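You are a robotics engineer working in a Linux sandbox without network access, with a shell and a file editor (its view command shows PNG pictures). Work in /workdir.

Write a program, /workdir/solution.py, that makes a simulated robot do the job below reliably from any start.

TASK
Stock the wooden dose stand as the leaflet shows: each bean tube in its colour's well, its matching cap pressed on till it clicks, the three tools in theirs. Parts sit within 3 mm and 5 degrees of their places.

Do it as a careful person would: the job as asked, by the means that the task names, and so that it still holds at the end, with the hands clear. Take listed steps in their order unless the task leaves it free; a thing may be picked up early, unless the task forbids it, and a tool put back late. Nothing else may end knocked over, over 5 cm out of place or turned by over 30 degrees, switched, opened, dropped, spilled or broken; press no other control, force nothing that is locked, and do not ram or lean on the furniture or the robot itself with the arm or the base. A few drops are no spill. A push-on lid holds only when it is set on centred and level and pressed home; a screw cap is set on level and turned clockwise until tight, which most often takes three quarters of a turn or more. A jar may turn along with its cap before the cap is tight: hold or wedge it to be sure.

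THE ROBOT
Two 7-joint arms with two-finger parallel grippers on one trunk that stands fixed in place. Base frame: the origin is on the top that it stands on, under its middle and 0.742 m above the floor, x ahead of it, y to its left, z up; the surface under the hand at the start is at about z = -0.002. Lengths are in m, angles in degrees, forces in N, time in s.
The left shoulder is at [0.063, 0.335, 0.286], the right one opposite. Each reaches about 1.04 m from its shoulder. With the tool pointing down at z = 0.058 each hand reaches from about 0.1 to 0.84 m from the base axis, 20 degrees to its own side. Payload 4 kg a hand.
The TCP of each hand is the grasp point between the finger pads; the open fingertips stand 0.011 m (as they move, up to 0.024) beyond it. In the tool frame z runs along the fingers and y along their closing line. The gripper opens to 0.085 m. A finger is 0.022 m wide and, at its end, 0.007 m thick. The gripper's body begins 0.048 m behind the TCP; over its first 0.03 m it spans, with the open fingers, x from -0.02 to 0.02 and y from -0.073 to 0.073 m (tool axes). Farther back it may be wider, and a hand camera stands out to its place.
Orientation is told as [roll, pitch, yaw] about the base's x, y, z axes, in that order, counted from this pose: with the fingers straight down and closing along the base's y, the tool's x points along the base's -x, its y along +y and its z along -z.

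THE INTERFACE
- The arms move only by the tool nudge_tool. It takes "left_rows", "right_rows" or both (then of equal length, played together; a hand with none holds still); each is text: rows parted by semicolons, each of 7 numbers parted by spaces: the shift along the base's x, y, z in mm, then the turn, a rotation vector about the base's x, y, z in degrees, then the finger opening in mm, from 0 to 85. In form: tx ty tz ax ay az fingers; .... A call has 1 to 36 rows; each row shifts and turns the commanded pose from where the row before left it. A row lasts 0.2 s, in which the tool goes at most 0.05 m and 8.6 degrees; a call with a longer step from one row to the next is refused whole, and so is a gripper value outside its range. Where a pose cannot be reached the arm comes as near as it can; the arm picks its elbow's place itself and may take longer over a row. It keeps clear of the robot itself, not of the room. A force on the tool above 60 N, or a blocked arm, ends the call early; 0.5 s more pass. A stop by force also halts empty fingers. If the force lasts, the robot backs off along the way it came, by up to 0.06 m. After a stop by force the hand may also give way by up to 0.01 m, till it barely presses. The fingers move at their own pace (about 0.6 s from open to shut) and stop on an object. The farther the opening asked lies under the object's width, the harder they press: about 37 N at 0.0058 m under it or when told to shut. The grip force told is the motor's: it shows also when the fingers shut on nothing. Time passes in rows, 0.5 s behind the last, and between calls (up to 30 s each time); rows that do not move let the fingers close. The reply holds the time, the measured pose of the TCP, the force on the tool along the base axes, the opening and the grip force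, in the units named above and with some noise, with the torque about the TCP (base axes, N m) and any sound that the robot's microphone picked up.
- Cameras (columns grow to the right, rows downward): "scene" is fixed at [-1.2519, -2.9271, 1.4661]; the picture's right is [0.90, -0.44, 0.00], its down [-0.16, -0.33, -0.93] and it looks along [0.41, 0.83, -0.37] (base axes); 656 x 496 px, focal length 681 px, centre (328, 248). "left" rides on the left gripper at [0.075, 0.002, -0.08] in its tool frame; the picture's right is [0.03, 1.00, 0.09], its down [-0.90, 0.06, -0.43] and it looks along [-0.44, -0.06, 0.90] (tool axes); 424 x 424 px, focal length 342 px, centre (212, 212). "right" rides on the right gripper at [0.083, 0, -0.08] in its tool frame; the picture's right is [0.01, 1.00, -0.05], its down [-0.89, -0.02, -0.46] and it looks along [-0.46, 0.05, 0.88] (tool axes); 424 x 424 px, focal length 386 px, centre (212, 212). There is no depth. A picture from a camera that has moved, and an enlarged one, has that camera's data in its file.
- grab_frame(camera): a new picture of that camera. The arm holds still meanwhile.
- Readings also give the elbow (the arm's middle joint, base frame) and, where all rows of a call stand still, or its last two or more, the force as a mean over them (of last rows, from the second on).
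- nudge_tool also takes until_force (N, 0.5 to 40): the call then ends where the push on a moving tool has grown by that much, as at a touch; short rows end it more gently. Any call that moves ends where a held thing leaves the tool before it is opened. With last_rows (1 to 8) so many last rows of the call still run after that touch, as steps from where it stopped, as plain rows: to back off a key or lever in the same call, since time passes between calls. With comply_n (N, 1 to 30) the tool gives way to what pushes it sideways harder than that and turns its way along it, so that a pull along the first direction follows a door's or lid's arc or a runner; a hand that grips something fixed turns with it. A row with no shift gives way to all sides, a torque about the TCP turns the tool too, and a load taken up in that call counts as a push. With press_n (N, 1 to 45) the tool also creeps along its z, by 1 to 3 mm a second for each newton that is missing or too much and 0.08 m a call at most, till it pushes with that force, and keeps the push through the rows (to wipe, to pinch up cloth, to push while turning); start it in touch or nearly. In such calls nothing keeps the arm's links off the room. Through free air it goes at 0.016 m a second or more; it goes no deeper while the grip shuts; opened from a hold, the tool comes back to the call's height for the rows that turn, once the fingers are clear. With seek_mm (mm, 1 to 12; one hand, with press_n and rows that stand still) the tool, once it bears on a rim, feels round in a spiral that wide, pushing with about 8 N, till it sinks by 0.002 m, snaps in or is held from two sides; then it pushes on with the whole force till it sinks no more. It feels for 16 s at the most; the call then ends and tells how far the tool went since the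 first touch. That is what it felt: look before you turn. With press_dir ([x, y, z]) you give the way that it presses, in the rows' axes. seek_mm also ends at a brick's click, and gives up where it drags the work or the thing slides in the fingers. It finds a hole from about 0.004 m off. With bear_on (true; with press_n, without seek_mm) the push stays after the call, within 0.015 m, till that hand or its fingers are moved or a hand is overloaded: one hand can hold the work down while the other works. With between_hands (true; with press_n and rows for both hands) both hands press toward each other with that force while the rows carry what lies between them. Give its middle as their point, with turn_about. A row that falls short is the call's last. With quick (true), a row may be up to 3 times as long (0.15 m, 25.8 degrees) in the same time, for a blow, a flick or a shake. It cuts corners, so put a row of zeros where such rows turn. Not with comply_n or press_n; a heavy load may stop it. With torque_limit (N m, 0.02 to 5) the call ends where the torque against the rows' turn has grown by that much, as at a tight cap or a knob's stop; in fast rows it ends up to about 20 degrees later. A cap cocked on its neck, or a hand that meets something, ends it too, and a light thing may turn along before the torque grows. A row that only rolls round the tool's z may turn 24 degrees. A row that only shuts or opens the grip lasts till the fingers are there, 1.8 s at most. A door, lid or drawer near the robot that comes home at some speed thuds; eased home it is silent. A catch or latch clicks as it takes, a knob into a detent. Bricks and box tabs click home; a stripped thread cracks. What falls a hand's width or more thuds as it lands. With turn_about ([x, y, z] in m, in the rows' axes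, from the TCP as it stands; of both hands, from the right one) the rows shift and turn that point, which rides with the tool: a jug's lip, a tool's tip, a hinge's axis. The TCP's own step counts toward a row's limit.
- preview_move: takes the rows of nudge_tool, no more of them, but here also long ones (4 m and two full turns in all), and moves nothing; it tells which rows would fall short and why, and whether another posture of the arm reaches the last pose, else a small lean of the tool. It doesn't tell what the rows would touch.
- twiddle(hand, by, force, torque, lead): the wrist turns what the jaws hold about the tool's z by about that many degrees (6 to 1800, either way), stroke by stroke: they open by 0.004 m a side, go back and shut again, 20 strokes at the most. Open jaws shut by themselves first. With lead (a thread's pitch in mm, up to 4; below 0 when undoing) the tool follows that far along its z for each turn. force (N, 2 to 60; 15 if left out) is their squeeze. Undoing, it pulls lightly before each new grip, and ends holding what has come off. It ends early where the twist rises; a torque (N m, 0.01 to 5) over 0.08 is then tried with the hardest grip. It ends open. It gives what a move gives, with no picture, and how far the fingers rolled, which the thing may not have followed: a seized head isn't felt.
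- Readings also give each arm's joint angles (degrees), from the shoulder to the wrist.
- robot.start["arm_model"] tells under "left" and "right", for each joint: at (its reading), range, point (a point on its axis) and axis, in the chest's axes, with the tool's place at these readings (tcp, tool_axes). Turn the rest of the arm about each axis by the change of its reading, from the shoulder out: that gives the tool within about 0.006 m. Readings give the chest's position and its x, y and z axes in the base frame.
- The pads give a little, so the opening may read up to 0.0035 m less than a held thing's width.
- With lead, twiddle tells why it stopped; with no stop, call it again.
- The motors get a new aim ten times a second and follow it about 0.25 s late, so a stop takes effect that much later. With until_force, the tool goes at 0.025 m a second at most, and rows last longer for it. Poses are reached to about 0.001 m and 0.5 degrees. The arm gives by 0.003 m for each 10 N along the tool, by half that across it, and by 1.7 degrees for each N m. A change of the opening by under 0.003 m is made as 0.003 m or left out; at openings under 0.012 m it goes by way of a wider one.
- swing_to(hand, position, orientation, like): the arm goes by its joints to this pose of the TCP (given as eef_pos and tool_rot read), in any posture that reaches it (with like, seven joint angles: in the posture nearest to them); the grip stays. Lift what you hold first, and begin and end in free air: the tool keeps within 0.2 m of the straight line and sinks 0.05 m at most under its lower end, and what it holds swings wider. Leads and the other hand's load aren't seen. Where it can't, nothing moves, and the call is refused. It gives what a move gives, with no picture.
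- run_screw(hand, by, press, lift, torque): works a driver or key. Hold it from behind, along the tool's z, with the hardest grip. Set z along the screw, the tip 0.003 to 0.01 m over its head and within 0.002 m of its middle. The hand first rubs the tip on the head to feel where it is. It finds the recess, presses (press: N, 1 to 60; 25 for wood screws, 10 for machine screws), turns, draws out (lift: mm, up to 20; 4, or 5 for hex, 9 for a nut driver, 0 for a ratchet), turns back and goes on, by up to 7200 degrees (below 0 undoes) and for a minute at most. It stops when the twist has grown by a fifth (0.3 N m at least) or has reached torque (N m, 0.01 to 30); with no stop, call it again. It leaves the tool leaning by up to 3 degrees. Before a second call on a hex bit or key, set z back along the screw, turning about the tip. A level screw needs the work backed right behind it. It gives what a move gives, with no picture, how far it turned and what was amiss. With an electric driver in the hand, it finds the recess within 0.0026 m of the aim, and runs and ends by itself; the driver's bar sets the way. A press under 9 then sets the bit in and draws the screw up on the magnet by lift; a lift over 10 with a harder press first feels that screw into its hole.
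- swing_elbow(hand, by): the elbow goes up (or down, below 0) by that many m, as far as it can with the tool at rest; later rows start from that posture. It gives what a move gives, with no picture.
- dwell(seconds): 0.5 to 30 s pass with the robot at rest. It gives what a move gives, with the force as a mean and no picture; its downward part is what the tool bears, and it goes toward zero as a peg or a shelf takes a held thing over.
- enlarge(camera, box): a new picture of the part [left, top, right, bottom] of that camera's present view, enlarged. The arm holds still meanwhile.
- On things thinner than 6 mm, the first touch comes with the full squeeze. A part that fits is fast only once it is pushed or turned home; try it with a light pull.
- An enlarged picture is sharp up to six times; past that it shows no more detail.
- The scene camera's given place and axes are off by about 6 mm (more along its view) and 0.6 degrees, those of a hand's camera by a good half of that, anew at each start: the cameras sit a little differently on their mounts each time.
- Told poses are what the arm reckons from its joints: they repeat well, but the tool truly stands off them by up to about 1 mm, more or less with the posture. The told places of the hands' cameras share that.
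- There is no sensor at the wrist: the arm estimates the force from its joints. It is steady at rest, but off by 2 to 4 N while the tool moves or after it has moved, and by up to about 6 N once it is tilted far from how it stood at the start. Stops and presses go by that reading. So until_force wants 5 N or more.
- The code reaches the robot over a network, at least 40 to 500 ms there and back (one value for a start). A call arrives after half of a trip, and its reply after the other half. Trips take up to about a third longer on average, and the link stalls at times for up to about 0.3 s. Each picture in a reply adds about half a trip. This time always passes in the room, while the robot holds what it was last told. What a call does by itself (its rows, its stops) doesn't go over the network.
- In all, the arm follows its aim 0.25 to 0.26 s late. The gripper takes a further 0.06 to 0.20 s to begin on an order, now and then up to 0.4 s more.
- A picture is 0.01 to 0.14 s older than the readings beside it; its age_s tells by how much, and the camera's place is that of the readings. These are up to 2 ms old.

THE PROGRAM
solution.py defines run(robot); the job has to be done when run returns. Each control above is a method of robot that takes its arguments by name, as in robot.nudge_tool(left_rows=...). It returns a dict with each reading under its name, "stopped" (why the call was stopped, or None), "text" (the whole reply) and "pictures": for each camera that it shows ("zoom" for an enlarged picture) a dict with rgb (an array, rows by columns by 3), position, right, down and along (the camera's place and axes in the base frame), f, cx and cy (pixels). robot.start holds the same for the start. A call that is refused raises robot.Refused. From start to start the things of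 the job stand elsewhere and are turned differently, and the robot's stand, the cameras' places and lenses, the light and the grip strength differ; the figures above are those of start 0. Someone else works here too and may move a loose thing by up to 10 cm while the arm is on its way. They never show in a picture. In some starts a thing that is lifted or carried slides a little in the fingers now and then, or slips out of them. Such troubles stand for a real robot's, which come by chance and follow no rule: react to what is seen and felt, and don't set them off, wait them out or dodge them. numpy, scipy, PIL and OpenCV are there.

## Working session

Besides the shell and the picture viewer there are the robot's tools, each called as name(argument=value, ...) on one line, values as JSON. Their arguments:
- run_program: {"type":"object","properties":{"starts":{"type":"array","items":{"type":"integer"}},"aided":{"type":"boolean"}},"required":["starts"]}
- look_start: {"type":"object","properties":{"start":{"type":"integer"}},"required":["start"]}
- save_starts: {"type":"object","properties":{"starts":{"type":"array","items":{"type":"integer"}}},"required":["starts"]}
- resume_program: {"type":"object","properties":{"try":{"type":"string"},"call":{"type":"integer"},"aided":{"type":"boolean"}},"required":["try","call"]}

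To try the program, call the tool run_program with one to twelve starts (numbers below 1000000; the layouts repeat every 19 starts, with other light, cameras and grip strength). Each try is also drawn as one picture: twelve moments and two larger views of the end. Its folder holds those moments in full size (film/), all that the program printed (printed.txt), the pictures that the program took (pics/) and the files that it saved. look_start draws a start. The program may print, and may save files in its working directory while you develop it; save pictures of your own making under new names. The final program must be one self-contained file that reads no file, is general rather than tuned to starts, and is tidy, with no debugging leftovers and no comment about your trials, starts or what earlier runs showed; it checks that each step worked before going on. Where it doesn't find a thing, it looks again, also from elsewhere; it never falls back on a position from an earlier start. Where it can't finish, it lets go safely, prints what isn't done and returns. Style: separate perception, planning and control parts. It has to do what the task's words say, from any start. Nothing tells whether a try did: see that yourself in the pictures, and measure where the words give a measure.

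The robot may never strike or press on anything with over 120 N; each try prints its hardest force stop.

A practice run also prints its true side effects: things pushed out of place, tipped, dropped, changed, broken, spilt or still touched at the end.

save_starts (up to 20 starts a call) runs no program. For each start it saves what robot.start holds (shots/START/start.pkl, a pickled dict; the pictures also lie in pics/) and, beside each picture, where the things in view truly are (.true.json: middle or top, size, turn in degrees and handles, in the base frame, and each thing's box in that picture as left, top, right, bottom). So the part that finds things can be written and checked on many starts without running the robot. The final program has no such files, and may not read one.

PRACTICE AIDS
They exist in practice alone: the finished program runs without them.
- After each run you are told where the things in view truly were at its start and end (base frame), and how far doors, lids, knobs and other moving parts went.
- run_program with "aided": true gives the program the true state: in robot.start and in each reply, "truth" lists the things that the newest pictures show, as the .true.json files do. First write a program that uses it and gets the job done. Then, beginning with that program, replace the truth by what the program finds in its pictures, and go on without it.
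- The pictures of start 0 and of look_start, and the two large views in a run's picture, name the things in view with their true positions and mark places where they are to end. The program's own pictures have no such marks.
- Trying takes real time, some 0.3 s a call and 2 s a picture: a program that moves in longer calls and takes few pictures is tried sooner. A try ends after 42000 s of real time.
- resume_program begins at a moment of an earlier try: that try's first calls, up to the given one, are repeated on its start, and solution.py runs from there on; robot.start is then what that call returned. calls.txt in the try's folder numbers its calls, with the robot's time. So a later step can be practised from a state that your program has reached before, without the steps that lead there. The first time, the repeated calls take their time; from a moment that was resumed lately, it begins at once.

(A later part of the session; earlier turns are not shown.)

run_program(starts=[209,210,211,214,221,225])

```text
start 209: the program ran to its end; ended at 1217 s after 925 calls; force stops 0; side effects: none; picture: runs/038_start209/film.png
truly, at the start (base frame, m): bean tube middle [0.084, 0.156, 0.049], turned -40.0 degrees; bean tube middle [0.433, 0.103, 0.049], turned -127.0 degrees; bean tube middle [0.144, 0.103, 0.049], turned -107.0 degrees; bean tube middle [0.337, 0.326, 0.049], turned -142.0 degrees; bean tube middle [0.407, 0.047, 0.049], turned 66.0 degrees; bean tube middle [0.401, 0.341, 0.049], turned -41.0 degrees; bean tube middle [0.15, 0.225, 0.049], turned -94.0 degrees; bean mister middle [0.366, 0.229, 0.044], turned -144.0 degrees; grinder brush middle [0.469, 0.169, 0.057], turned -82.0 degrees; dosing funnel middle [0.586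, 0.17, 0.022], turned -14.0 degrees; tube cap middle [0.363, -0.341, 0.007], turned -143.0 degrees; tube cap middle [0.198, 0.021, 0.007], turned -38.0 degrees; tube cap middle [0.178, -0.078, 0.007], turned -97.0 degrees; tube cap middle [0.287, -0.25, 0.007], turned 60.0 degrees; tube cap middle [0.348, -0.235, 0.007], turned 13.0 degrees; tube cap middle [0.091, -0.079, 0.007], turned 115.0 degrees
truly, at the end (base frame, m): bean tube middle [0.344, 0.072, 0.061], turned -4.0 degrees; bean tube middle [0.343, 0.017, 0.061], turned -163.0 degrees; bean tube middle [0.343, -0.038, 0.061], turned -101.0 degrees; bean tube middle [0.343, -0.092, 0.061], turned -148.0 degrees; bean tube middle [0.342, -0.146, 0.061], turned -24.0 degrees; bean tube middle [0.28, 0.072, 0.061], turned -125.0 degrees; bean tube middle [0.28, 0.018, 0.061], turned -160.0 degrees; bean mister middle [0.28, -0.036, 0.053], turned -117.0 degrees; grinder brush middle [0.28, -0.092, 0.066], turned -124.0 degrees; dosing funnel middle [0.279, -0.146, 0.046], turned -103.0 degrees; tube cap middle [0.344, 0.072, 0.109], turned -113.0 degrees; tube cap middle [0.343, 0.017, 0.109], turned -128.0 degrees; tube cap middle [0.343, -0.038, 0.109], turned -19.0 degrees; tube cap middle [0.343, -0.092, 0.109], turned 102.0 degrees; tube cap middle [0.342, -0.146, 0.109], turned 13.0 degrees; tube cap middle [0.28, 0.072, 0.109], turned 85.0 degrees
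The stand is stocked.

start 210: the program ran to its end; ended at 1401 s after 908 calls; force stops 0; side effects: none; picture: runs/038_start210/film.png
truly, at the start (base frame, m): bean tube middle [0.191, 0.3, 0.045], turned 71.0 degrees; bean tube middle [0.131, 0.102, 0.045], turned 144.0 degrees; bean tube middle [0.203, 0.219, 0.045], turned -13.0 degrees; bean tube middle [0.121, 0.263, 0.045], turned -20.0 degrees; bean tube middle [0.133, 0.048, 0.045], turned -91.0 degrees; bean tube middle [0.616, 0.225, 0.045], turned -4.0 degrees; bean mister middle [0.398, 0.331, 0.041], turned -92.0 degrees; grinder brush middle [0.487, 0.256, 0.053], turned -91.0 degrees; dosing funnel middle [0.475, 0.161, 0.019], turned -34.0 degrees; tube cap middle [0.449, 0.007, 0.004], turned -166.0 degrees; tube cap middle [0.363, -0.174, 0.004], turned 45.0 degrees; tube cap middle [0.221, -0.214, 0.004], turned 179.0 degrees; tube cap middle [0.415, -0.193, 0.004], turned 124.0 degrees; tube holder middle [0.392, 0.305, 0.007], turned -103.0 degrees; leaflet middle [0.627, -0.038, 0.13], turned -90.0 degrees; dose stand middle [0.337, 0.023, 0.016], turned -90.0 degrees
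truly, at the end (base frame, m): bean tube middle [0.374, 0.129, 0.057], turned 47.0 degrees; bean tube middle [0.375, 0.076, 0.057], turned 138.0 degrees; bean tube middle [0.375, 0.024, 0.057], turned -34.0 degrees; bean tube middle [0.375, -0.03, 0.057], turned -25.0 degrees; bean tube middle [0.375, -0.083, 0.057], turned -68.0 degrees; bean tube middle [0.313, 0.129, 0.057], turned 41.0 degrees; bean tube middle [0.313, 0.076, 0.057], turned -21.0 degrees; bean mister middle [0.313, 0.023, 0.049], turned -45.0 degrees; grinder brush middle [0.313, -0.03, 0.062], turned -156.0 degrees; dosing funnel middle [0.313, -0.084, 0.043], turned -4.0 degrees; tube cap middle [0.374, 0.129, 0.104], turned -112.0 degrees; tube cap middle [0.375, 0.076, 0.104], turned 9.0 degrees; tube cap middle [0.375, 0.024, 0.104], turned 111.0 degrees; tube cap middle [0.375, -0.03, 0.104], turned 162.0 degrees; tube cap middle [0.375, -0.083, 0.104], turned 126.0 degrees; tube cap middle [0.314, 0.129, 0.105], turned -126.0 degrees
The stand is stocked.

start 211: the program ran to its end; ended at 1244 s after 876 calls; force stops 0; side effects: none; picture: runs/038_start211/film.png
truly, at the start (base frame, m): bean tube middle [0.43, 0.122, 0.046], turned -8.0 degrees; bean tube middle [0.122, 0.227, 0.046], turned -143.0 degrees; bean tube middle [0.505, 0.297, 0.046], turned -70.0 degrees; bean tube middle [0.388, 0.337, 0.046], turned -166.0 degrees; bean tube middle [0.568, 0.213, 0.046], turned 18.0 degrees; bean mister middle [0.328, 0.266, 0.041], turned -74.0 degrees; grinder brush middle [0.442, 0.217, 0.055], turned -168.0 degrees; dosing funnel middle [0.172, 0.312, 0.018], turned 178.0 degrees; tube cap middle [0.398, -0.094, 0.002], turned 56.0 degrees;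 tube holder middle [0.329, 0.239, 0.006], turned -87.0 degrees; leaflet middle [0.568, -0.044, 0.12], turned -87.0 degrees; dose stand middle [0.289, -0.029, 0.015], turned -87.0 degrees
truly, at the end (base frame, m): bean tube middle [0.322, 0.086, 0.058], turned -20.0 degrees; bean tube middle [0.325, 0.029, 0.058], turned -27.0 degrees; bean tube middle [0.331, -0.084, 0.058], turned -166.0 degrees; bean tube middle [0.334, -0.14, 0.058], turned -81.0 degrees; bean tube middle [0.256, 0.083, 0.058], turned 117.0 degrees; bean tube middle [0.26, 0.025, 0.058], turned -77.0 degrees; bean mister middle [0.263, -0.03, 0.05], turned -55.0 degrees; grinder brush middle [0.265, -0.087, 0.063], turned -174.0 degrees; dosing funnel middle [0.268, -0.143, 0.043], turned 179.0 degrees; tube cap middle [0.322, 0.086, 0.108], turned 116.0 degrees; tube cap middle [0.325, 0.029, 0.108], turned 103.0 degrees; tube cap middle [0.328, -0.027, 0.108], turned 52.0 degrees; tube cap middle [0.331, -0.084, 0.108], turned -76.0 degrees; tube cap middle [0.334, -0.14, 0.108], turned 65.0 degrees; tube cap middle [0.256, 0.083, 0.108], turned -94.0 degrees; tube cap middle [0.26, 0.025, 0.108], turned 90.0 degrees
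The stand is stocked.

start 214: the program ran to its end; ended at 1275 s after 867 calls; force stops 0; side effects: none; picture: runs/038_start214/film.png
truly, at the start (base frame, m): bean tube middle [0.176, 0.106, 0.05], turned 133.0 degrees; bean tube middle [0.649, 0.242, 0.05], turned 85.0 degrees; bean tube middle [0.429, 0.094, 0.05], turned -48.0 degrees; bean tube middle [0.579, 0.247, 0.05], turned -91.0 degrees; bean tube middle [0.197, 0.432, 0.05], turned -110.0 degrees; bean tube middle [0.2, 0.275, 0.05], turned -5.0 degrees; bean tube middle [0.483, 0.21, 0.05], turned 129.0 degrees; bean mister middle [0.384, 0.334, 0.045], turned 124.0 degrees; grinder brush middle [0.495, 0.281, 0.059], turned 74.0 degrees; dosing funnel middle [0.432, 0.401, 0.023], turned 156.0 degrees; tube cap middle [0.43, -0.102, 0.007], turned -122.0 degrees; dose stand middle [0.318, 0.034, 0.02], turned -92.0 degrees; tube holder middle [0.385, 0.307, 0.01], turned -89.0 degrees; leaflet middle [0.601, -0.044, 0.132], turned -91.0 degrees; copper hopper middle [0.35, -0.342, 0.028], turned -103.0 degrees
truly, at the end (base frame, m): bean tube middle [0.361, 0.144, 0.063], turned 163.0 degrees; bean tube middle [0.359, 0.089, 0.063], turned 55.0 degrees; bean tube middle [0.357, 0.032, 0.063], turned -138.0 degrees; bean tube middle [0.355, -0.023, 0.063], turned -61.0 degrees; bean tube middle [0.352, -0.079, 0.063], turned -165.0 degrees; bean tube middle [0.297, 0.147, 0.063], turned 12.0 degrees; bean tube middle [0.295, 0.091, 0.063], turned 129.0 degrees; bean mister middle [0.293, 0.035, 0.054], turned -103.0 degrees; grinder brush middle [0.29, -0.021, 0.068], turned 27.0 degrees; dosing funnel middle [0.287, -0.077, 0.047], turned 92.0 degrees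; tube cap middle [0.361, 0.144, 0.112], turned 169.0 degrees; tube cap middle [0.359, 0.089, 0.112], turned -75.0 degrees; tube cap middle [0.357, 0.032, 0.112], turned 134.0 degrees; tube cap middle [0.355, -0.023, 0.112], turned -133.0 degrees; tube cap middle [0.352, -0.079, 0.112], turned -34.0 degrees; tube cap middle [0.297, 0.147, 0.112], turned -104.0 degrees
The stand is stocked.

start 221: the program ran to its end; ended at 1201 s after 919 calls; force stops 0; side effects: none; picture: runs/038_start221/film.png
truly, at the start (base frame, m): bean tube middle [0.347, 0.308, 0.041], turned -1.0 degrees; bean tube middle [0.391, 0.094, 0.041], turned 177.0 degrees; bean tube middle [0.149, 0.168, 0.041], turned -121.0 degrees; bean tube middle [0.412, 0.02, 0.041], turned -42.0 degrees; bean tube middle [0.137, 0.271, 0.041], turned 56.0 degrees; bean tube middle [0.153, 0.083, 0.041], turned -95.0 degrees; bean mister middle [0.362, 0.209, 0.037], turned 152.0 degrees; grinder brush middle [0.461, 0.147, 0.05], turned 23.0 degrees; dosing funnel middle [0.576, 0.165, 0.016], turned 42.0 degrees; tube cap middle [0.091, -0.115, 0.0], turned 86.0 degrees; tube cap middle [0.176, -0.3, 0.0], turned 178.0 degrees; tube cap middle [0.352, -0.242, 0.0], turned -121.0 degrees; tube cap middle [0.114, -0.036, 0.0], turned 93.0 degrees; tube cap middle [0.276, -0.3, 0.0], turned 121.0 degrees; leaflet middle [0.534, -0.12, 0.128], turned -95.0 degrees; tube holder middle [0.36, 0.183, 0.004], turned -95.0 degrees
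truly, at the end (base frame, m): bean tube middle [0.304, 0.058, 0.053], turned -37.0 degrees; bean tube middle [0.302, 0.006, 0.053], turned -178.0 degrees; bean tube middle [0.3, -0.048, 0.053], turned 177.0 degrees; bean tube middle [0.296, -0.101, 0.053], turned -115.0 degrees; bean tube middle [0.294, -0.153, 0.053], turned -42.0 degrees; bean tube middle [0.243, 0.062, 0.053], turned -178.0 degrees; bean tube middle [0.24, 0.009, 0.053], turned -71.0 degrees; bean mister middle [0.238, -0.045, 0.046], turned 70.0 degrees; grinder brush middle [0.236, -0.098, 0.058], turned 22.0 degrees; dosing funnel middle [0.232, -0.151, 0.039], turned -13.0 degrees; tube cap middle [0.304, 0.058, 0.1], turned 98.0 degrees; tube cap middle [0.302, 0.006, 0.1], turned -127.0 degrees; tube cap middle [0.3, -0.048, 0.1], turned -115.0 degrees; tube cap middle [0.296, -0.101, 0.1], turned 45.0 degrees; tube cap middle [0.294, -0.153, 0.1], turned 159.0 degrees; tube cap middle [0.243, 0.062, 0.1], turned 163.0 degrees
The stand is stocked.

start 225: the program ran to its end; ended at 1243 s after 853 calls; force stops 0; side effects: none; picture: runs/038_start225/film.png
truly, at the start (base frame, m): bean tube middle [0.423, 0.023, 0.047], turned -18.0 degrees; bean tube middle [0.153, 0.178, 0.047], turned 33.0 degrees; bean tube middle [0.559, 0.189, 0.047], turned 133.0 degrees; bean tube middle [0.213, 0.359, 0.047], turned 31.0 degrees; bean tube middle [0.425, 0.128, 0.047], turned -37.0 degrees; bean tube middle [0.268, 0.361, 0.047], turned -136.0 degrees; bean mister middle [0.39, 0.26, 0.043], turned -144.0 degrees; grinder brush middle [0.499, 0.201, 0.056], turned 72.0 degrees; dosing funnel middle [0.592, 0.308, 0.02], turned 123.0 degrees; tube cap middle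 [0.213, -0.22, 0.004], turned 168.0 degrees; tube cap middle [0.375, -0.371, 0.004], turned 113.0 degrees; tube cap middle [0.403, -0.178, 0.004], turned 27.0 degrees; tube cap middle [0.168, 0.04, 0.004], turned -169.0 degrees; tube holder middle [0.39, 0.233, 0.007], turned -92.0 degrees; leaflet middle [0.574, -0.092, 0.138], turned -96.0 degrees; dose stand middle [0.291, -0.019, 0.017], turned -100.0 degrees
truly, at the end (base frame, m): bean tube middle [0.348, 0.085, 0.06], turned -18.0 degrees; bean tube middle [0.339, 0.03, 0.06], turned -3.0 degrees; bean tube middle [0.33, -0.026, 0.06], turned -11.0 degrees; bean tube middle [0.32, -0.081, 0.06], turned -36.0 degrees; bean tube middle [0.311, -0.136, 0.06], turned -114.0 degrees; bean tube middle [0.284, 0.096, 0.06], turned 118.0 degrees; bean tube middle [0.275, 0.04, 0.06], turned 158.0 degrees; bean mister middle [0.265, -0.014, 0.052], turned 174.0 degrees; grinder brush middle [0.256, -0.07, 0.065], turned 7.0 degrees; dosing funnel middle [0.246, -0.125, 0.045], turned 51.0 degrees; tube cap middle [0.348, 0.085, 0.11], turned -180.0 degrees; tube cap middle [0.339, 0.03, 0.11], turned 45.0 degrees; tube cap middle [0.33, -0.026, 0.11], turned 134.0 degrees; tube cap middle [0.32, -0.081, 0.11], turned -118.0 degrees; tube cap middle [0.311, -0.136, 0.11], turned 83.0 degrees; tube cap middle [0.284, 0.096, 0.11], turned 33.0 degrees
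The stand is stocked.
```

```bash
cd /workdir; cat dev/ends.py; python3 dev/ends.py '038*'
```

```text
# contact sheet of the last pictures of runs: ends.py '025*'
import sys,glob,os,cv2,numpy as np
rows=[]
for d in sorted(glob.glob('/workdir/runs/'+sys.argv[1])):
    im=cv2.imread(d+'/film.png')[600:1000,760:1160]
    F=sorted(glob.glob(d+'/pics/*zoom.png'),key=lambda f:int(os.path.basename(f).split('_')[0]))
    ims=[cv2.resize(cv2.imread(F[i]),(285,285),interpolation=cv2.INTER_AREA) for i in (-4,-3,-1)]
    ims=[np.clip(i*(200/np.percentile(i,95)),0,255).astype('u1') for i in ims]
    cv2.putText(ims[0],d.split('start')[-1],(4,18),0,0.6,(0,255,255),2); rows.append(np.vstack(ims))
if os.path.exists('/workdir/dev/s.png'): os.remove('/workdir/dev/s.png')
cv2.imwrite('/workdir/dev/s.png',np.hstack(rows))
```

View /workdir/dev/s.png

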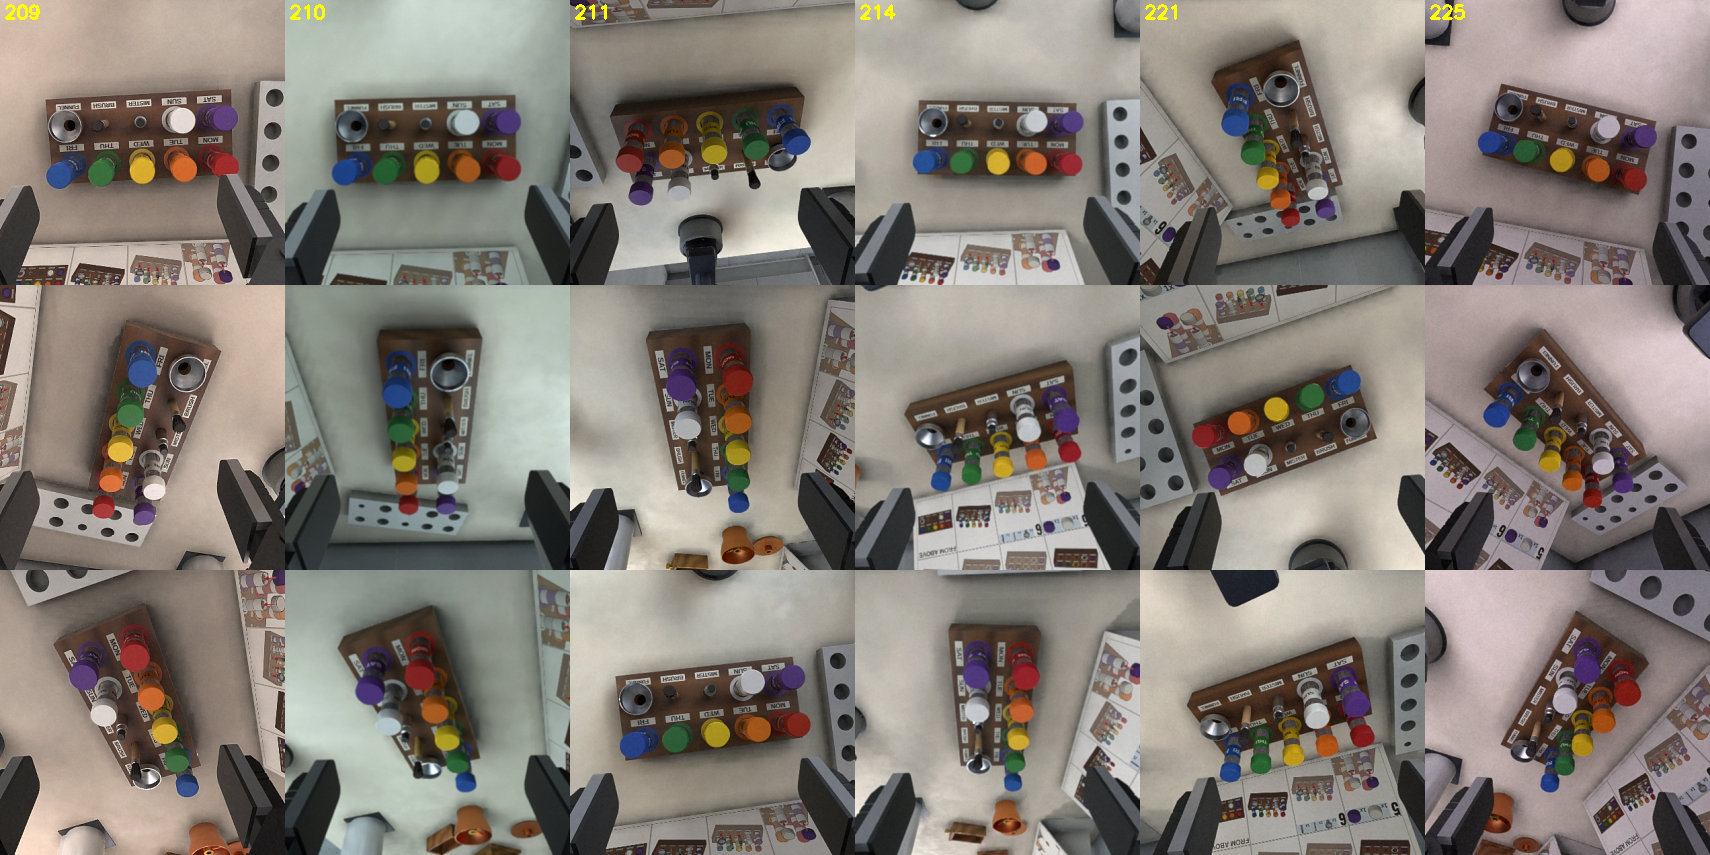

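```bash
cd /workdir; rm -rf runs/038_*/pics runs/037_*/pics; cat src/*.py | cmp - solution.py && echo same
```

```text
same
```

run_program(starts=[212,215,216,219,222,224,227])

```text
start 212: the program ran to its end; ended at 1877 s after 1186 calls; force stops 0; side effects: none; picture: runs/039_start212/film.png
truly, at the start (base frame, m): bean tube middle [0.162, 0.237, 0.049], turned 116.0 degrees; bean tube middle [0.649, 0.392, 0.049], turned -117.0 degrees; bean tube middle [0.459, 0.463, 0.049], turned 65.0 degrees; bean tube middle [0.265, 0.054, 0.049], turned 55.0 degrees; bean tube middle [0.378, 0.452, 0.049], turned 52.0 degrees; bean tube middle [0.464, 0.257, 0.049], turned 168.0 degrees; bean mister middle [0.446, 0.368, 0.045], turned 12.0 degrees; grinder brush middle [0.548, 0.307, 0.058], turned 175.0 degrees; dosing funnel middle [0.537, 0.434, 0.023], turned 37.0 degrees; tube cap middle [0.11, -0.119, 0.008], turned -173.0 degrees; tube cap middle [0.225, -0.034, 0.008], turned 149.0 degrees; tube cap middle [0.186, -0.113, 0.008], turned -145.0 degrees; tube cap middle [0.482, -0.046, 0.008], turned -51.0 degrees; tube cap middle [0.421, -0.166, 0.008], turned -66.0 degrees; dose stand middle [0.379, 0.081, 0.02], turned -94.0 degrees; leaflet middle [0.646, 0.048, 0.131], turned -96.0 degrees
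truly, at the end (base frame, m): bean tube middle [0.424, 0.186, 0.062], turned 134.0 degrees; bean tube middle [0.42, 0.132, 0.062], turned 123.0 degrees; bean tube middle [0.417, 0.078, 0.062], turned -176.0 degrees; bean tube middle [0.413, 0.024, 0.062], turned 47.0 degrees; bean tube middle [0.41, -0.029, 0.062], turned 55.0 degrees; bean tube middle [0.362, 0.19, 0.062], turned 94.0 degrees; bean tube middle [0.358, 0.136, 0.062], turned -174.0 degrees; bean mister middle [0.354, 0.082, 0.054], turned -42.0 degrees; grinder brush middle [0.35, 0.028, 0.066], turned 126.0 degrees; dosing funnel middle [0.347, -0.025, 0.047], turned -71.0 degrees; tube cap middle [0.424, 0.186, 0.109], turned -132.0 degrees; tube cap middle [0.42, 0.132, 0.109], turned -167.0 degrees; tube cap middle [0.417, 0.078, 0.109], turned -133.0 degrees; tube cap middle [0.413, 0.024, 0.109], turned 126.0 degrees; tube cap middle [0.41, -0.029, 0.109], turned 3.0 degrees; tube cap middle [0.362, 0.19, 0.109], turned -48.0 degrees
orange cap: it slipped out of the fingers
white cap: it slipped out of the fingers
The stand is stocked.

start 215: the program ran to its end; ended at 1215 s after 940 calls; force stops 0; side effects: none; picture: runs/039_start215/film.png
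truly, at the start (base frame, m): bean tube middle [0.473, -0.031, 0.046], turned 180.0 degrees; bean tube middle [0.447, 0.189, 0.046], turned 31.0 degrees; bean tube middle [0.241, 0.172, 0.046], turned -30.0 degrees; bean tube middle [0.186, 0.181, 0.046], turned -173.0 degrees; bean tube middle [0.27, 0.247, 0.046], turned 151.0 degrees; bean tube middle [0.431, 0.446, 0.046], turned 158.0 degrees; bean mister middle [0.391, 0.388, 0.042], turned 27.0 degrees; grinder brush middle [0.492, 0.327, 0.054], turned -131.0 degrees; tube cap middle [0.259, -0.168, 0.005], turned 95.0 degrees; tube cap middle [0.373, -0.136, 0.005], turned 0.0 degrees; tube cap middle [0.462, -0.105, 0.005], turned 64.0 degrees; leaflet middle [0.626, 0.067, 0.138], turned -79.0 degrees; tube holder middle [0.389, 0.361, 0.008], turned -94.0 degrees; dose stand middle [0.354, 0.081, 0.017], turned -84.0 degrees; copper hopper middle [0.398, -0.286, 0.029], turned -80.0 degrees; hopper lid middle [0.523, -0.383, 0.008], turned -102.0 degrees
truly, at the end (base frame, m): bean tube middle [0.379, 0.191, 0.058], turned -164.0 degrees; bean tube middle [0.386, 0.138, 0.058], turned -11.0 degrees; bean tube middle [0.391, 0.084, 0.058], turned -61.0 degrees; bean tube middle [0.397, 0.032, 0.058], turned 152.0 degrees; bean tube middle [0.403, -0.022, 0.058], turned 104.0 degrees; bean tube middle [0.318, 0.184, 0.058], turned 60.0 degrees; bean tube middle [0.324, 0.131, 0.058], turned 116.0 degrees; bean mister middle [0.329, 0.078, 0.05], turned 50.0 degrees; grinder brush middle [0.335, 0.025, 0.063], turned -167.0 degrees; dosing funnel middle [0.341, -0.028, 0.044], turned 131.0 degrees; tube cap middle [0.379, 0.191, 0.105], turned 135.0 degrees; tube cap middle [0.386, 0.138, 0.105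], turned -5.0 degrees; tube cap middle [0.391, 0.084, 0.105], turned 149.0 degrees; tube cap middle [0.397, 0.032, 0.105], turned 5.0 degrees; tube cap middle [0.403, -0.022, 0.105], turned -88.0 degrees; tube cap middle [0.318, 0.184, 0.105], turned -12.0 degrees
red cap: it is not where it was
The stand is stocked.

start 216: the program ran to its end; ended at 1313 s after 976 calls; force stops 0; side effects: none; picture: runs/039_start216/film.png
truly, at the start (base frame, m): bean tube middle [0.091, 0.119, 0.047], turned 157.0 degrees; bean tube middle [0.592, 0.257, 0.047], turned -53.0 degrees; bean tube middle [0.47, 0.017, 0.047], turned 9.0 degrees; bean tube middle [0.473, 0.185, 0.047], turned -23.0 degrees; bean tube middle [0.218, -0.001, 0.047], turned -74.0 degrees; bean tube middle [0.327, 0.397, 0.047], turned 159.0 degrees; bean tube middle [0.187, 0.146, 0.047], turned -52.0 degrees; bean mister middle [0.402, 0.333, 0.042], turned -142.0 degrees; grinder brush middle [0.507, 0.271, 0.056], turned -144.0 degrees; dosing funnel middle [0.66, 0.36, 0.02], turned 30.0 degrees; tube cap middle [0.449, -0.208, 0.004], turned 149.0 degrees; tube cap middle [0.339, -0.257, 0.004], turned 180.0 degrees; tube cap middle [0.514, -0.269, 0.004], turned 2.0 degrees; tube cap middle [0.241, -0.194, 0.004], turned -23.0 degrees; tube cap middle [0.143, -0.064, 0.004], turned -26.0 degrees; tube cap middle [0.304, -0.189, 0.004], turned 61.0 degrees
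truly, at the end (base frame, m): bean tube middle [0.399, 0.129, 0.059], turned -149.0 degrees; bean tube middle [0.4, 0.073, 0.059], turned -47.0 degrees; bean tube middle [0.401, 0.018, 0.059], turned 3.0 degrees; bean tube middle [0.403, -0.038, 0.059], turned -93.0 degrees; bean tube middle [0.404, -0.094, 0.059], turned -62.0 degrees; bean tube middle [0.334, 0.128, 0.059], turned -111.0 degrees; bean tube middle [0.335, 0.072, 0.059], turned -40.0 degrees; bean mister middle [0.337, 0.016, 0.051], turned 1.0 degrees; grinder brush middle [0.338, -0.04, 0.064], turned 170.0 degrees; dosing funnel middle [0.339, -0.096, 0.044], turned -60.0 degrees; tube cap middle [0.399, 0.129, 0.109], turned 108.0 degrees; tube cap middle [0.4, 0.073, 0.109], turned -106.0 degrees; tube cap middle [0.401, 0.018, 0.109], turned 8.0 degrees; tube cap middle [0.403, -0.038, 0.109], turned -61.0 degrees; tube cap middle [0.404, -0.094, 0.109], turned 27.0 degrees; tube cap middle [0.334, 0.128, 0.109], turned 74.0 degrees
green cap: it is not where it was
The stand is stocked.

start 219: the program ran to its end; ended at 1495 s after 1089 calls; force stops 0; side effects: none; picture: runs/039_start219/film.png
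truly, at the start (base frame, m): bean tube middle [0.458, 0.179, 0.047], turned 8.0 degrees; bean tube middle [0.445, 0.105, 0.047], turned 136.0 degrees; bean tube middle [0.38, 0.395, 0.047], turned -88.0 degrees; bean tube middle [0.43, 0.41, 0.047], turned -58.0 degrees; bean tube middle [0.534, 0.31, 0.047], turned 116.0 degrees; bean tube middle [0.125, 0.239, 0.047], turned 20.0 degrees; bean tube middle [0.159, 0.126, 0.047], turned -39.0 degrees; bean mister middle [0.37, 0.318, 0.043], turned -24.0 degrees; grinder brush middle [0.481, 0.279, 0.056], turned -19.0 degrees; dosing funnel middle [0.244, 0.378, 0.022], turned -154.0 degrees; tube cap middle [0.218, -0.23, 0.006], turned -21.0 degrees; tube cap middle [0.456, -0.014, 0.006], turned -148.0 degrees; tube cap middle [0.474, -0.242, 0.006], turned 89.0 degrees; tube cap middle [0.353, -0.159, 0.006], turned -140.0 degrees; tube cap middle [0.155, -0.313, 0.006], turned 143.0 degrees; tube cap middle [0.282, -0.254, 0.006], turned -52.0 degrees
truly, at the end (base frame, m): bean tube middle [0.364, 0.124, 0.06], turned -3.0 degrees; bean tube middle [0.369, 0.07, 0.06], turned 94.0 degrees; bean tube middle [0.373, 0.016, 0.06], turned -52.0 degrees; bean tube middle [0.377, -0.037, 0.06], turned -75.0 degrees; bean tube middle [0.381, -0.091, 0.06], turned 49.0 degrees; bean tube middle [0.302, 0.119, 0.06], turned 62.0 degrees; bean tube middle [0.306, 0.065, 0.06], turned -129.0 degrees; bean mister middle [0.31, 0.012, 0.052], turned 41.0 degrees; grinder brush middle [0.315, -0.042, 0.064], turned -46.0 degrees; dosing funnel middle [0.319, -0.095, 0.045], turned -13.0 degrees; tube cap middle [0.364, 0.124, 0.107], turned -46.0 degrees; tube cap middle [0.369, 0.07, 0.107], turned 158.0 degrees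; tube cap middle [0.373, 0.016, 0.107], turned 113.0 degrees; tube cap middle [0.377, -0.037, 0.107], turned -128.0 degrees; tube cap middle [0.381, -0.091, 0.107], turned 52.0 degrees; tube cap middle [0.302, 0.119, 0.107], turned -159.0 degrees
funnel: it is not where it was
mister: it slipped out of the fingers
The stand is stocked.

start 222: the program ran to its end; ended at 1342 s after 964 calls; force stops 0; side effects: none; picture: runs/039_start222/film.png
truly, at the start (base frame, m): bean tube middle [0.135, -0.016, 0.047], turned -59.0 degrees; bean tube middle [0.166, 0.098, 0.047], turned -24.0 degrees; bean tube middle [0.332, 0.163, 0.047], turned -76.0 degrees; bean tube middle [0.05, 0.153, 0.047], turned 95.0 degrees; bean tube middle [0.448, 0.158, 0.047], turned -84.0 degrees; bean tube middle [0.174, 0.221, 0.047], turned 137.0 degrees; bean tube middle [0.471, 0.373, 0.047], turned -45.0 degrees; bean mister middle [0.368, 0.274, 0.043], turned -155.0 degrees; grinder brush middle [0.473, 0.219, 0.056], turned -59.0 degrees; dosing funnel middle [0.515, 0.282, 0.021], turned -137.0 degrees; tube cap middle [0.427, -0.035, 0.006], turned -120.0 degrees; tube cap middle [0.134, -0.217, 0.006], turned -156.0 degrees; tube cap middle [0.275, -0.281, 0.006], turned 69.0 degrees; tube cap middle [0.497, -0.326, 0.006], turned 163.0 degrees; tube cap middle [0.317, -0.246, 0.006], turned -19.0 degrees; tube cap middle [0.435, -0.279, 0.006], turned -180.0 degrees
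truly, at the end (base frame, m): bean tube middle [0.347, 0.091, 0.06], turned -22.0 degrees; bean tube middle [0.346, 0.037, 0.06], turned -96.0 degrees; bean tube middle [0.344, -0.017, 0.06], turned -83.0 degrees; bean tube middle [0.344, -0.071, 0.06], turned 90.0 degrees; bean tube middle [0.342, -0.125, 0.06], turned -90.0 degrees; bean tube middle [0.284, 0.093, 0.06], turned 119.0 degrees; bean tube middle [0.283, 0.039, 0.06], turned 165.0 degrees; bean mister middle [0.282, -0.016, 0.052], turned 166.0 degrees; grinder brush middle [0.281, -0.07, 0.065], turned -130.0 degrees; dosing funnel middle [0.28, -0.124, 0.045], turned -166.0 degrees; tube cap middle [0.347, 0.091, 0.108], turned -83.0 degrees; tube cap middle [0.346, 0.037, 0.108], turned -108.0 degrees; tube cap middle [0.344, -0.017, 0.108], turned 141.0 degrees; tube cap middle [0.344, -0.071, 0.108], turned 151.0 degrees; tube cap middle [0.342, -0.125, 0.108], turned 89.0 degrees; tube cap middle [0.284, 0.093, 0.108], turned -144.0 degrees
blue cap: it is not where it was
The stand is stocked.

start 224: the program ran to its end; ended at 1545 s after 989 calls; force stops 0; side effects: none; picture: runs/039_start224/film.png
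truly, at the start (base frame, m): bean tube middle [0.383, 0.38, 0.05], turned 92.0 degrees; bean tube middle [0.391, 0.18, 0.05], turned -95.0 degrees; bean tube middle [0.173, 0.174, 0.05], turned -115.0 degrees; bean tube middle [0.262, 0.175, 0.05], turned -49.0 degrees; bean mister middle [0.351, 0.312, 0.045], turned 51.0 degrees; grinder brush middle [0.457, 0.26, 0.058], turned 64.0 degrees; dosing funnel middle [0.366, 0.029, 0.024], turned 177.0 degrees; tube cap middle [0.368, -0.034, 0.008], turned -47.0 degrees; tube cap middle [0.359, -0.198, 0.008], turned -135.0 degrees; leaflet middle [0.54, -0.02, 0.138], turned -91.0 degrees; tube holder middle [0.351, 0.286, 0.011], turned -89.0 degrees; dose stand middle [0.256, -0.015, 0.02], turned -89.0 degrees; copper hopper middle [0.224, -0.381, 0.034], turned -44.0 degrees
truly, at the end (base frame, m): bean tube middle [0.29, 0.1, 0.062], turned 37.0 degrees; bean tube middle [0.29, 0.046, 0.062], turned -114.0 degrees; bean tube middle [0.29, -0.008, 0.062], turned 148.0 degrees; bean tube middle [0.289, -0.062, 0.062], turned 120.0 degrees; bean tube middle [0.29, -0.116, 0.062], turned -101.0 degrees; bean tube middle [0.228, 0.1, 0.062], turned 17.0 degrees; bean tube middle [0.227, 0.046, 0.062], turned -176.0 degrees; bean mister middle [0.227, -0.008, 0.054], turned -27.0 degrees; grinder brush middle [0.228, -0.061, 0.067], turned 22.0 degrees; dosing funnel middle [0.226, -0.116, 0.047], turned -165.0 degrees; tube cap middle [0.29, 0.1, 0.11], turned -82.0 degrees; tube cap middle [0.29, 0.046, 0.11], turned -59.0 degrees; tube cap middle [0.29, -0.008, 0.11], turned -175.0 degrees; tube cap middle [0.29, -0.062, 0.11], turned 169.0 degrees; tube cap middle [0.29, -0.116, 0.11], turned -140.0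 degrees; tube cap middle [0.228, 0.1, 0.11], turned -105.0 degrees
The stand is stocked.

start 227: the program ran to its end; ended at 1492 s after 995 calls; force stops 0; side effects: none; picture: runs/039_start227/film.png
truly, at the start (base frame, m): bean tube middle [0.251, 0.184, 0.05], turned -58.0 degrees; bean tube middle [0.562, 0.259, 0.05], turned -94.0 degrees; bean tube middle [0.188, 0.04, 0.05], turned -171.0 degrees; bean tube middle [0.492, 0.093, 0.05], turned -101.0 degrees; bean tube middle [0.463, 0.387, 0.05], turned -51.0 degrees; bean tube middle [0.391, 0.393, 0.05], turned 166.0 degrees; bean tube middle [0.124, 0.204, 0.05], turned -103.0 degrees; bean mister middle [0.392, 0.299, 0.045], turned -41.0 degrees; grinder brush middle [0.506, 0.251, 0.059], turned -169.0 degrees; dosing funnel middle [0.322, 0.376, 0.023], turned 88.0 degrees; tube cap middle [0.341, -0.256, 0.006], turned 10.0 degrees; tube cap middle [0.283, -0.281, 0.006], turned -19.0 degrees; tube cap middle [0.497, -0.247, 0.006], turned 137.0 degrees; tube cap middle [0.477, -0.056, 0.006], turned -103.0 degrees; tube cap middle [0.473, 0.001, 0.006], turned 57.0 degrees; tube holder middle [0.394, 0.271, 0.01], turned -86.0 degrees
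truly, at the end (base frame, m): bean tube middle [0.388, 0.118, 0.063], turned -52.0 degrees; bean tube middle [0.392, 0.062, 0.063], turned 176.0 degrees; bean tube middle [0.395, 0.006, 0.063], turned -147.0 degrees; bean tube middle [0.399, -0.05, 0.063], turned -107.0 degrees; bean tube middle [0.402, -0.107, 0.063], turned 29.0 degrees; bean tube middle [0.323, 0.114, 0.063], turned 70.0 degrees; bean tube middle [0.327, 0.058, 0.063], turned -145.0 degrees; bean mister middle [0.329, 0.002, 0.054], turned -12.0 degrees; grinder brush middle [0.334, -0.055, 0.068], turned 137.0 degrees; dosing funnel middle [0.337, -0.111, 0.047], turned 23.0 degrees; tube cap middle [0.388, 0.118, 0.112], turned 102.0 degrees; tube cap middle [0.392, 0.062, 0.112], turned 70.0 degrees; tube cap middle [0.395, 0.006, 0.112], turned -91.0 degrees; tube cap middle [0.399, -0.05, 0.112], turned -1.0 degrees; tube cap middle [0.402, -0.107, 0.112], turned 159.0 degrees; tube cap middle [0.323, 0.114, 0.112], turned -109.0 degrees
blue tube: it slipped out of the fingers
The stand is stocked.
```

```bash
cd /workdir; python3 dev/ends.py '039*'; cat src/*.py | cmp - solution.py && cmp solution.py runs/039_start212/solution.py && echo same
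```

```text
same
```

View /workdir/dev/s.png

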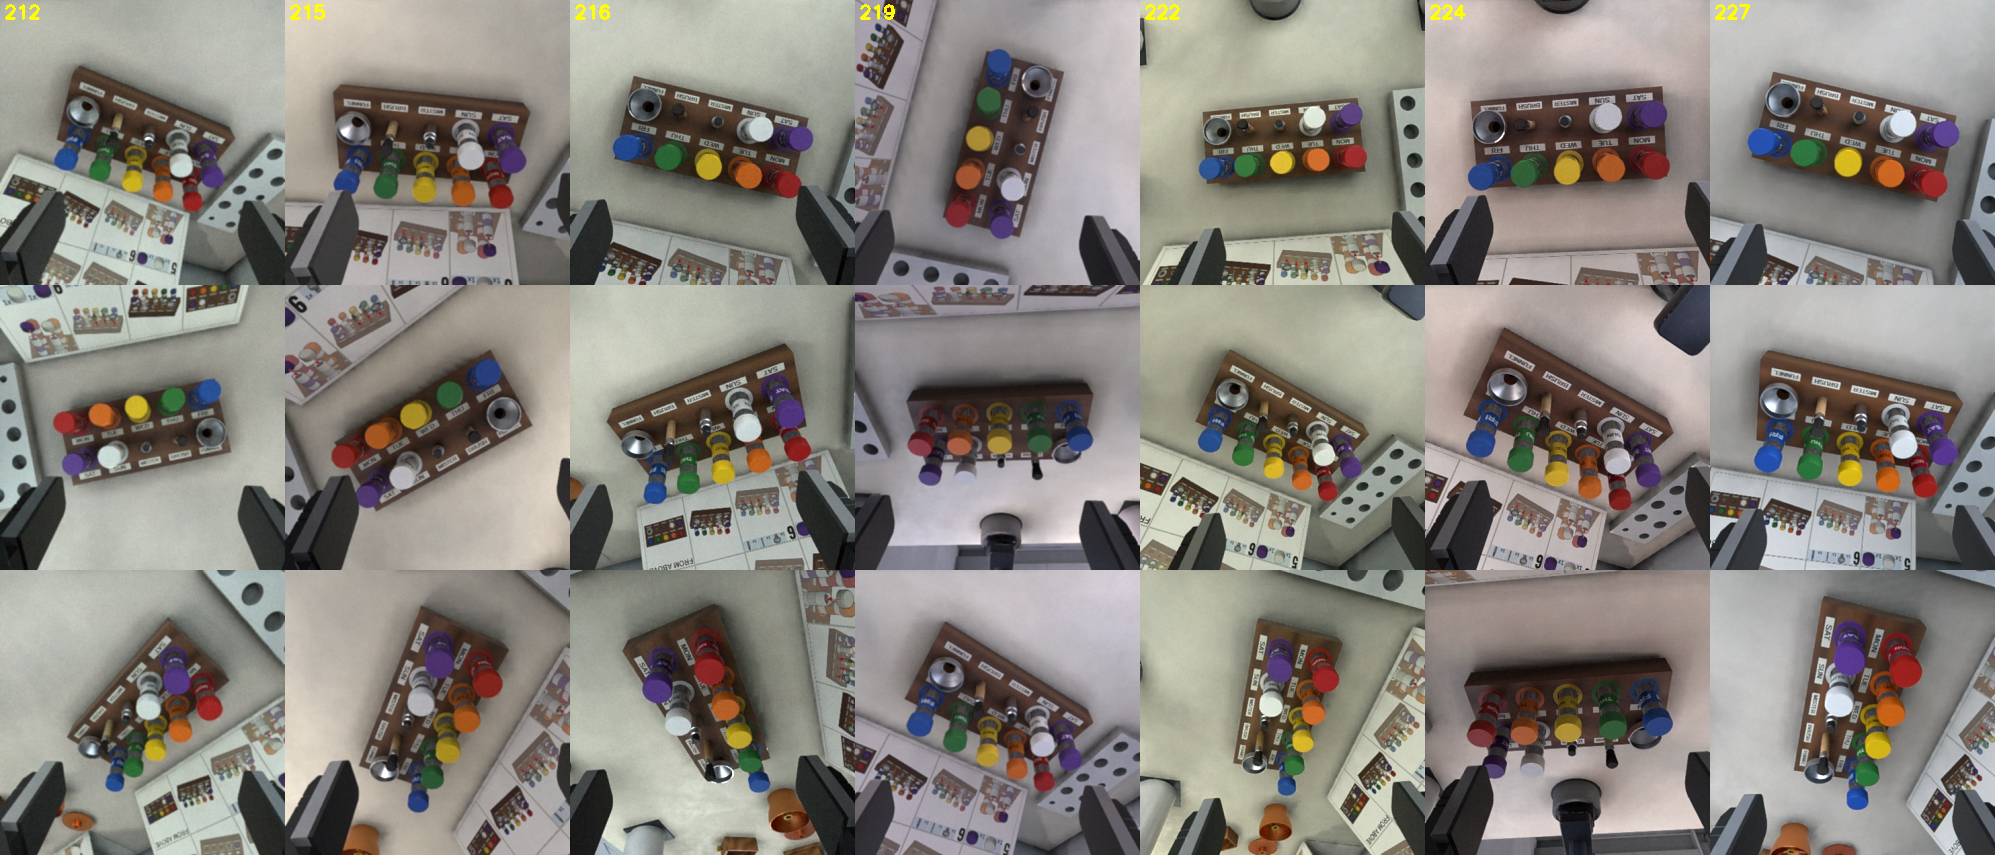

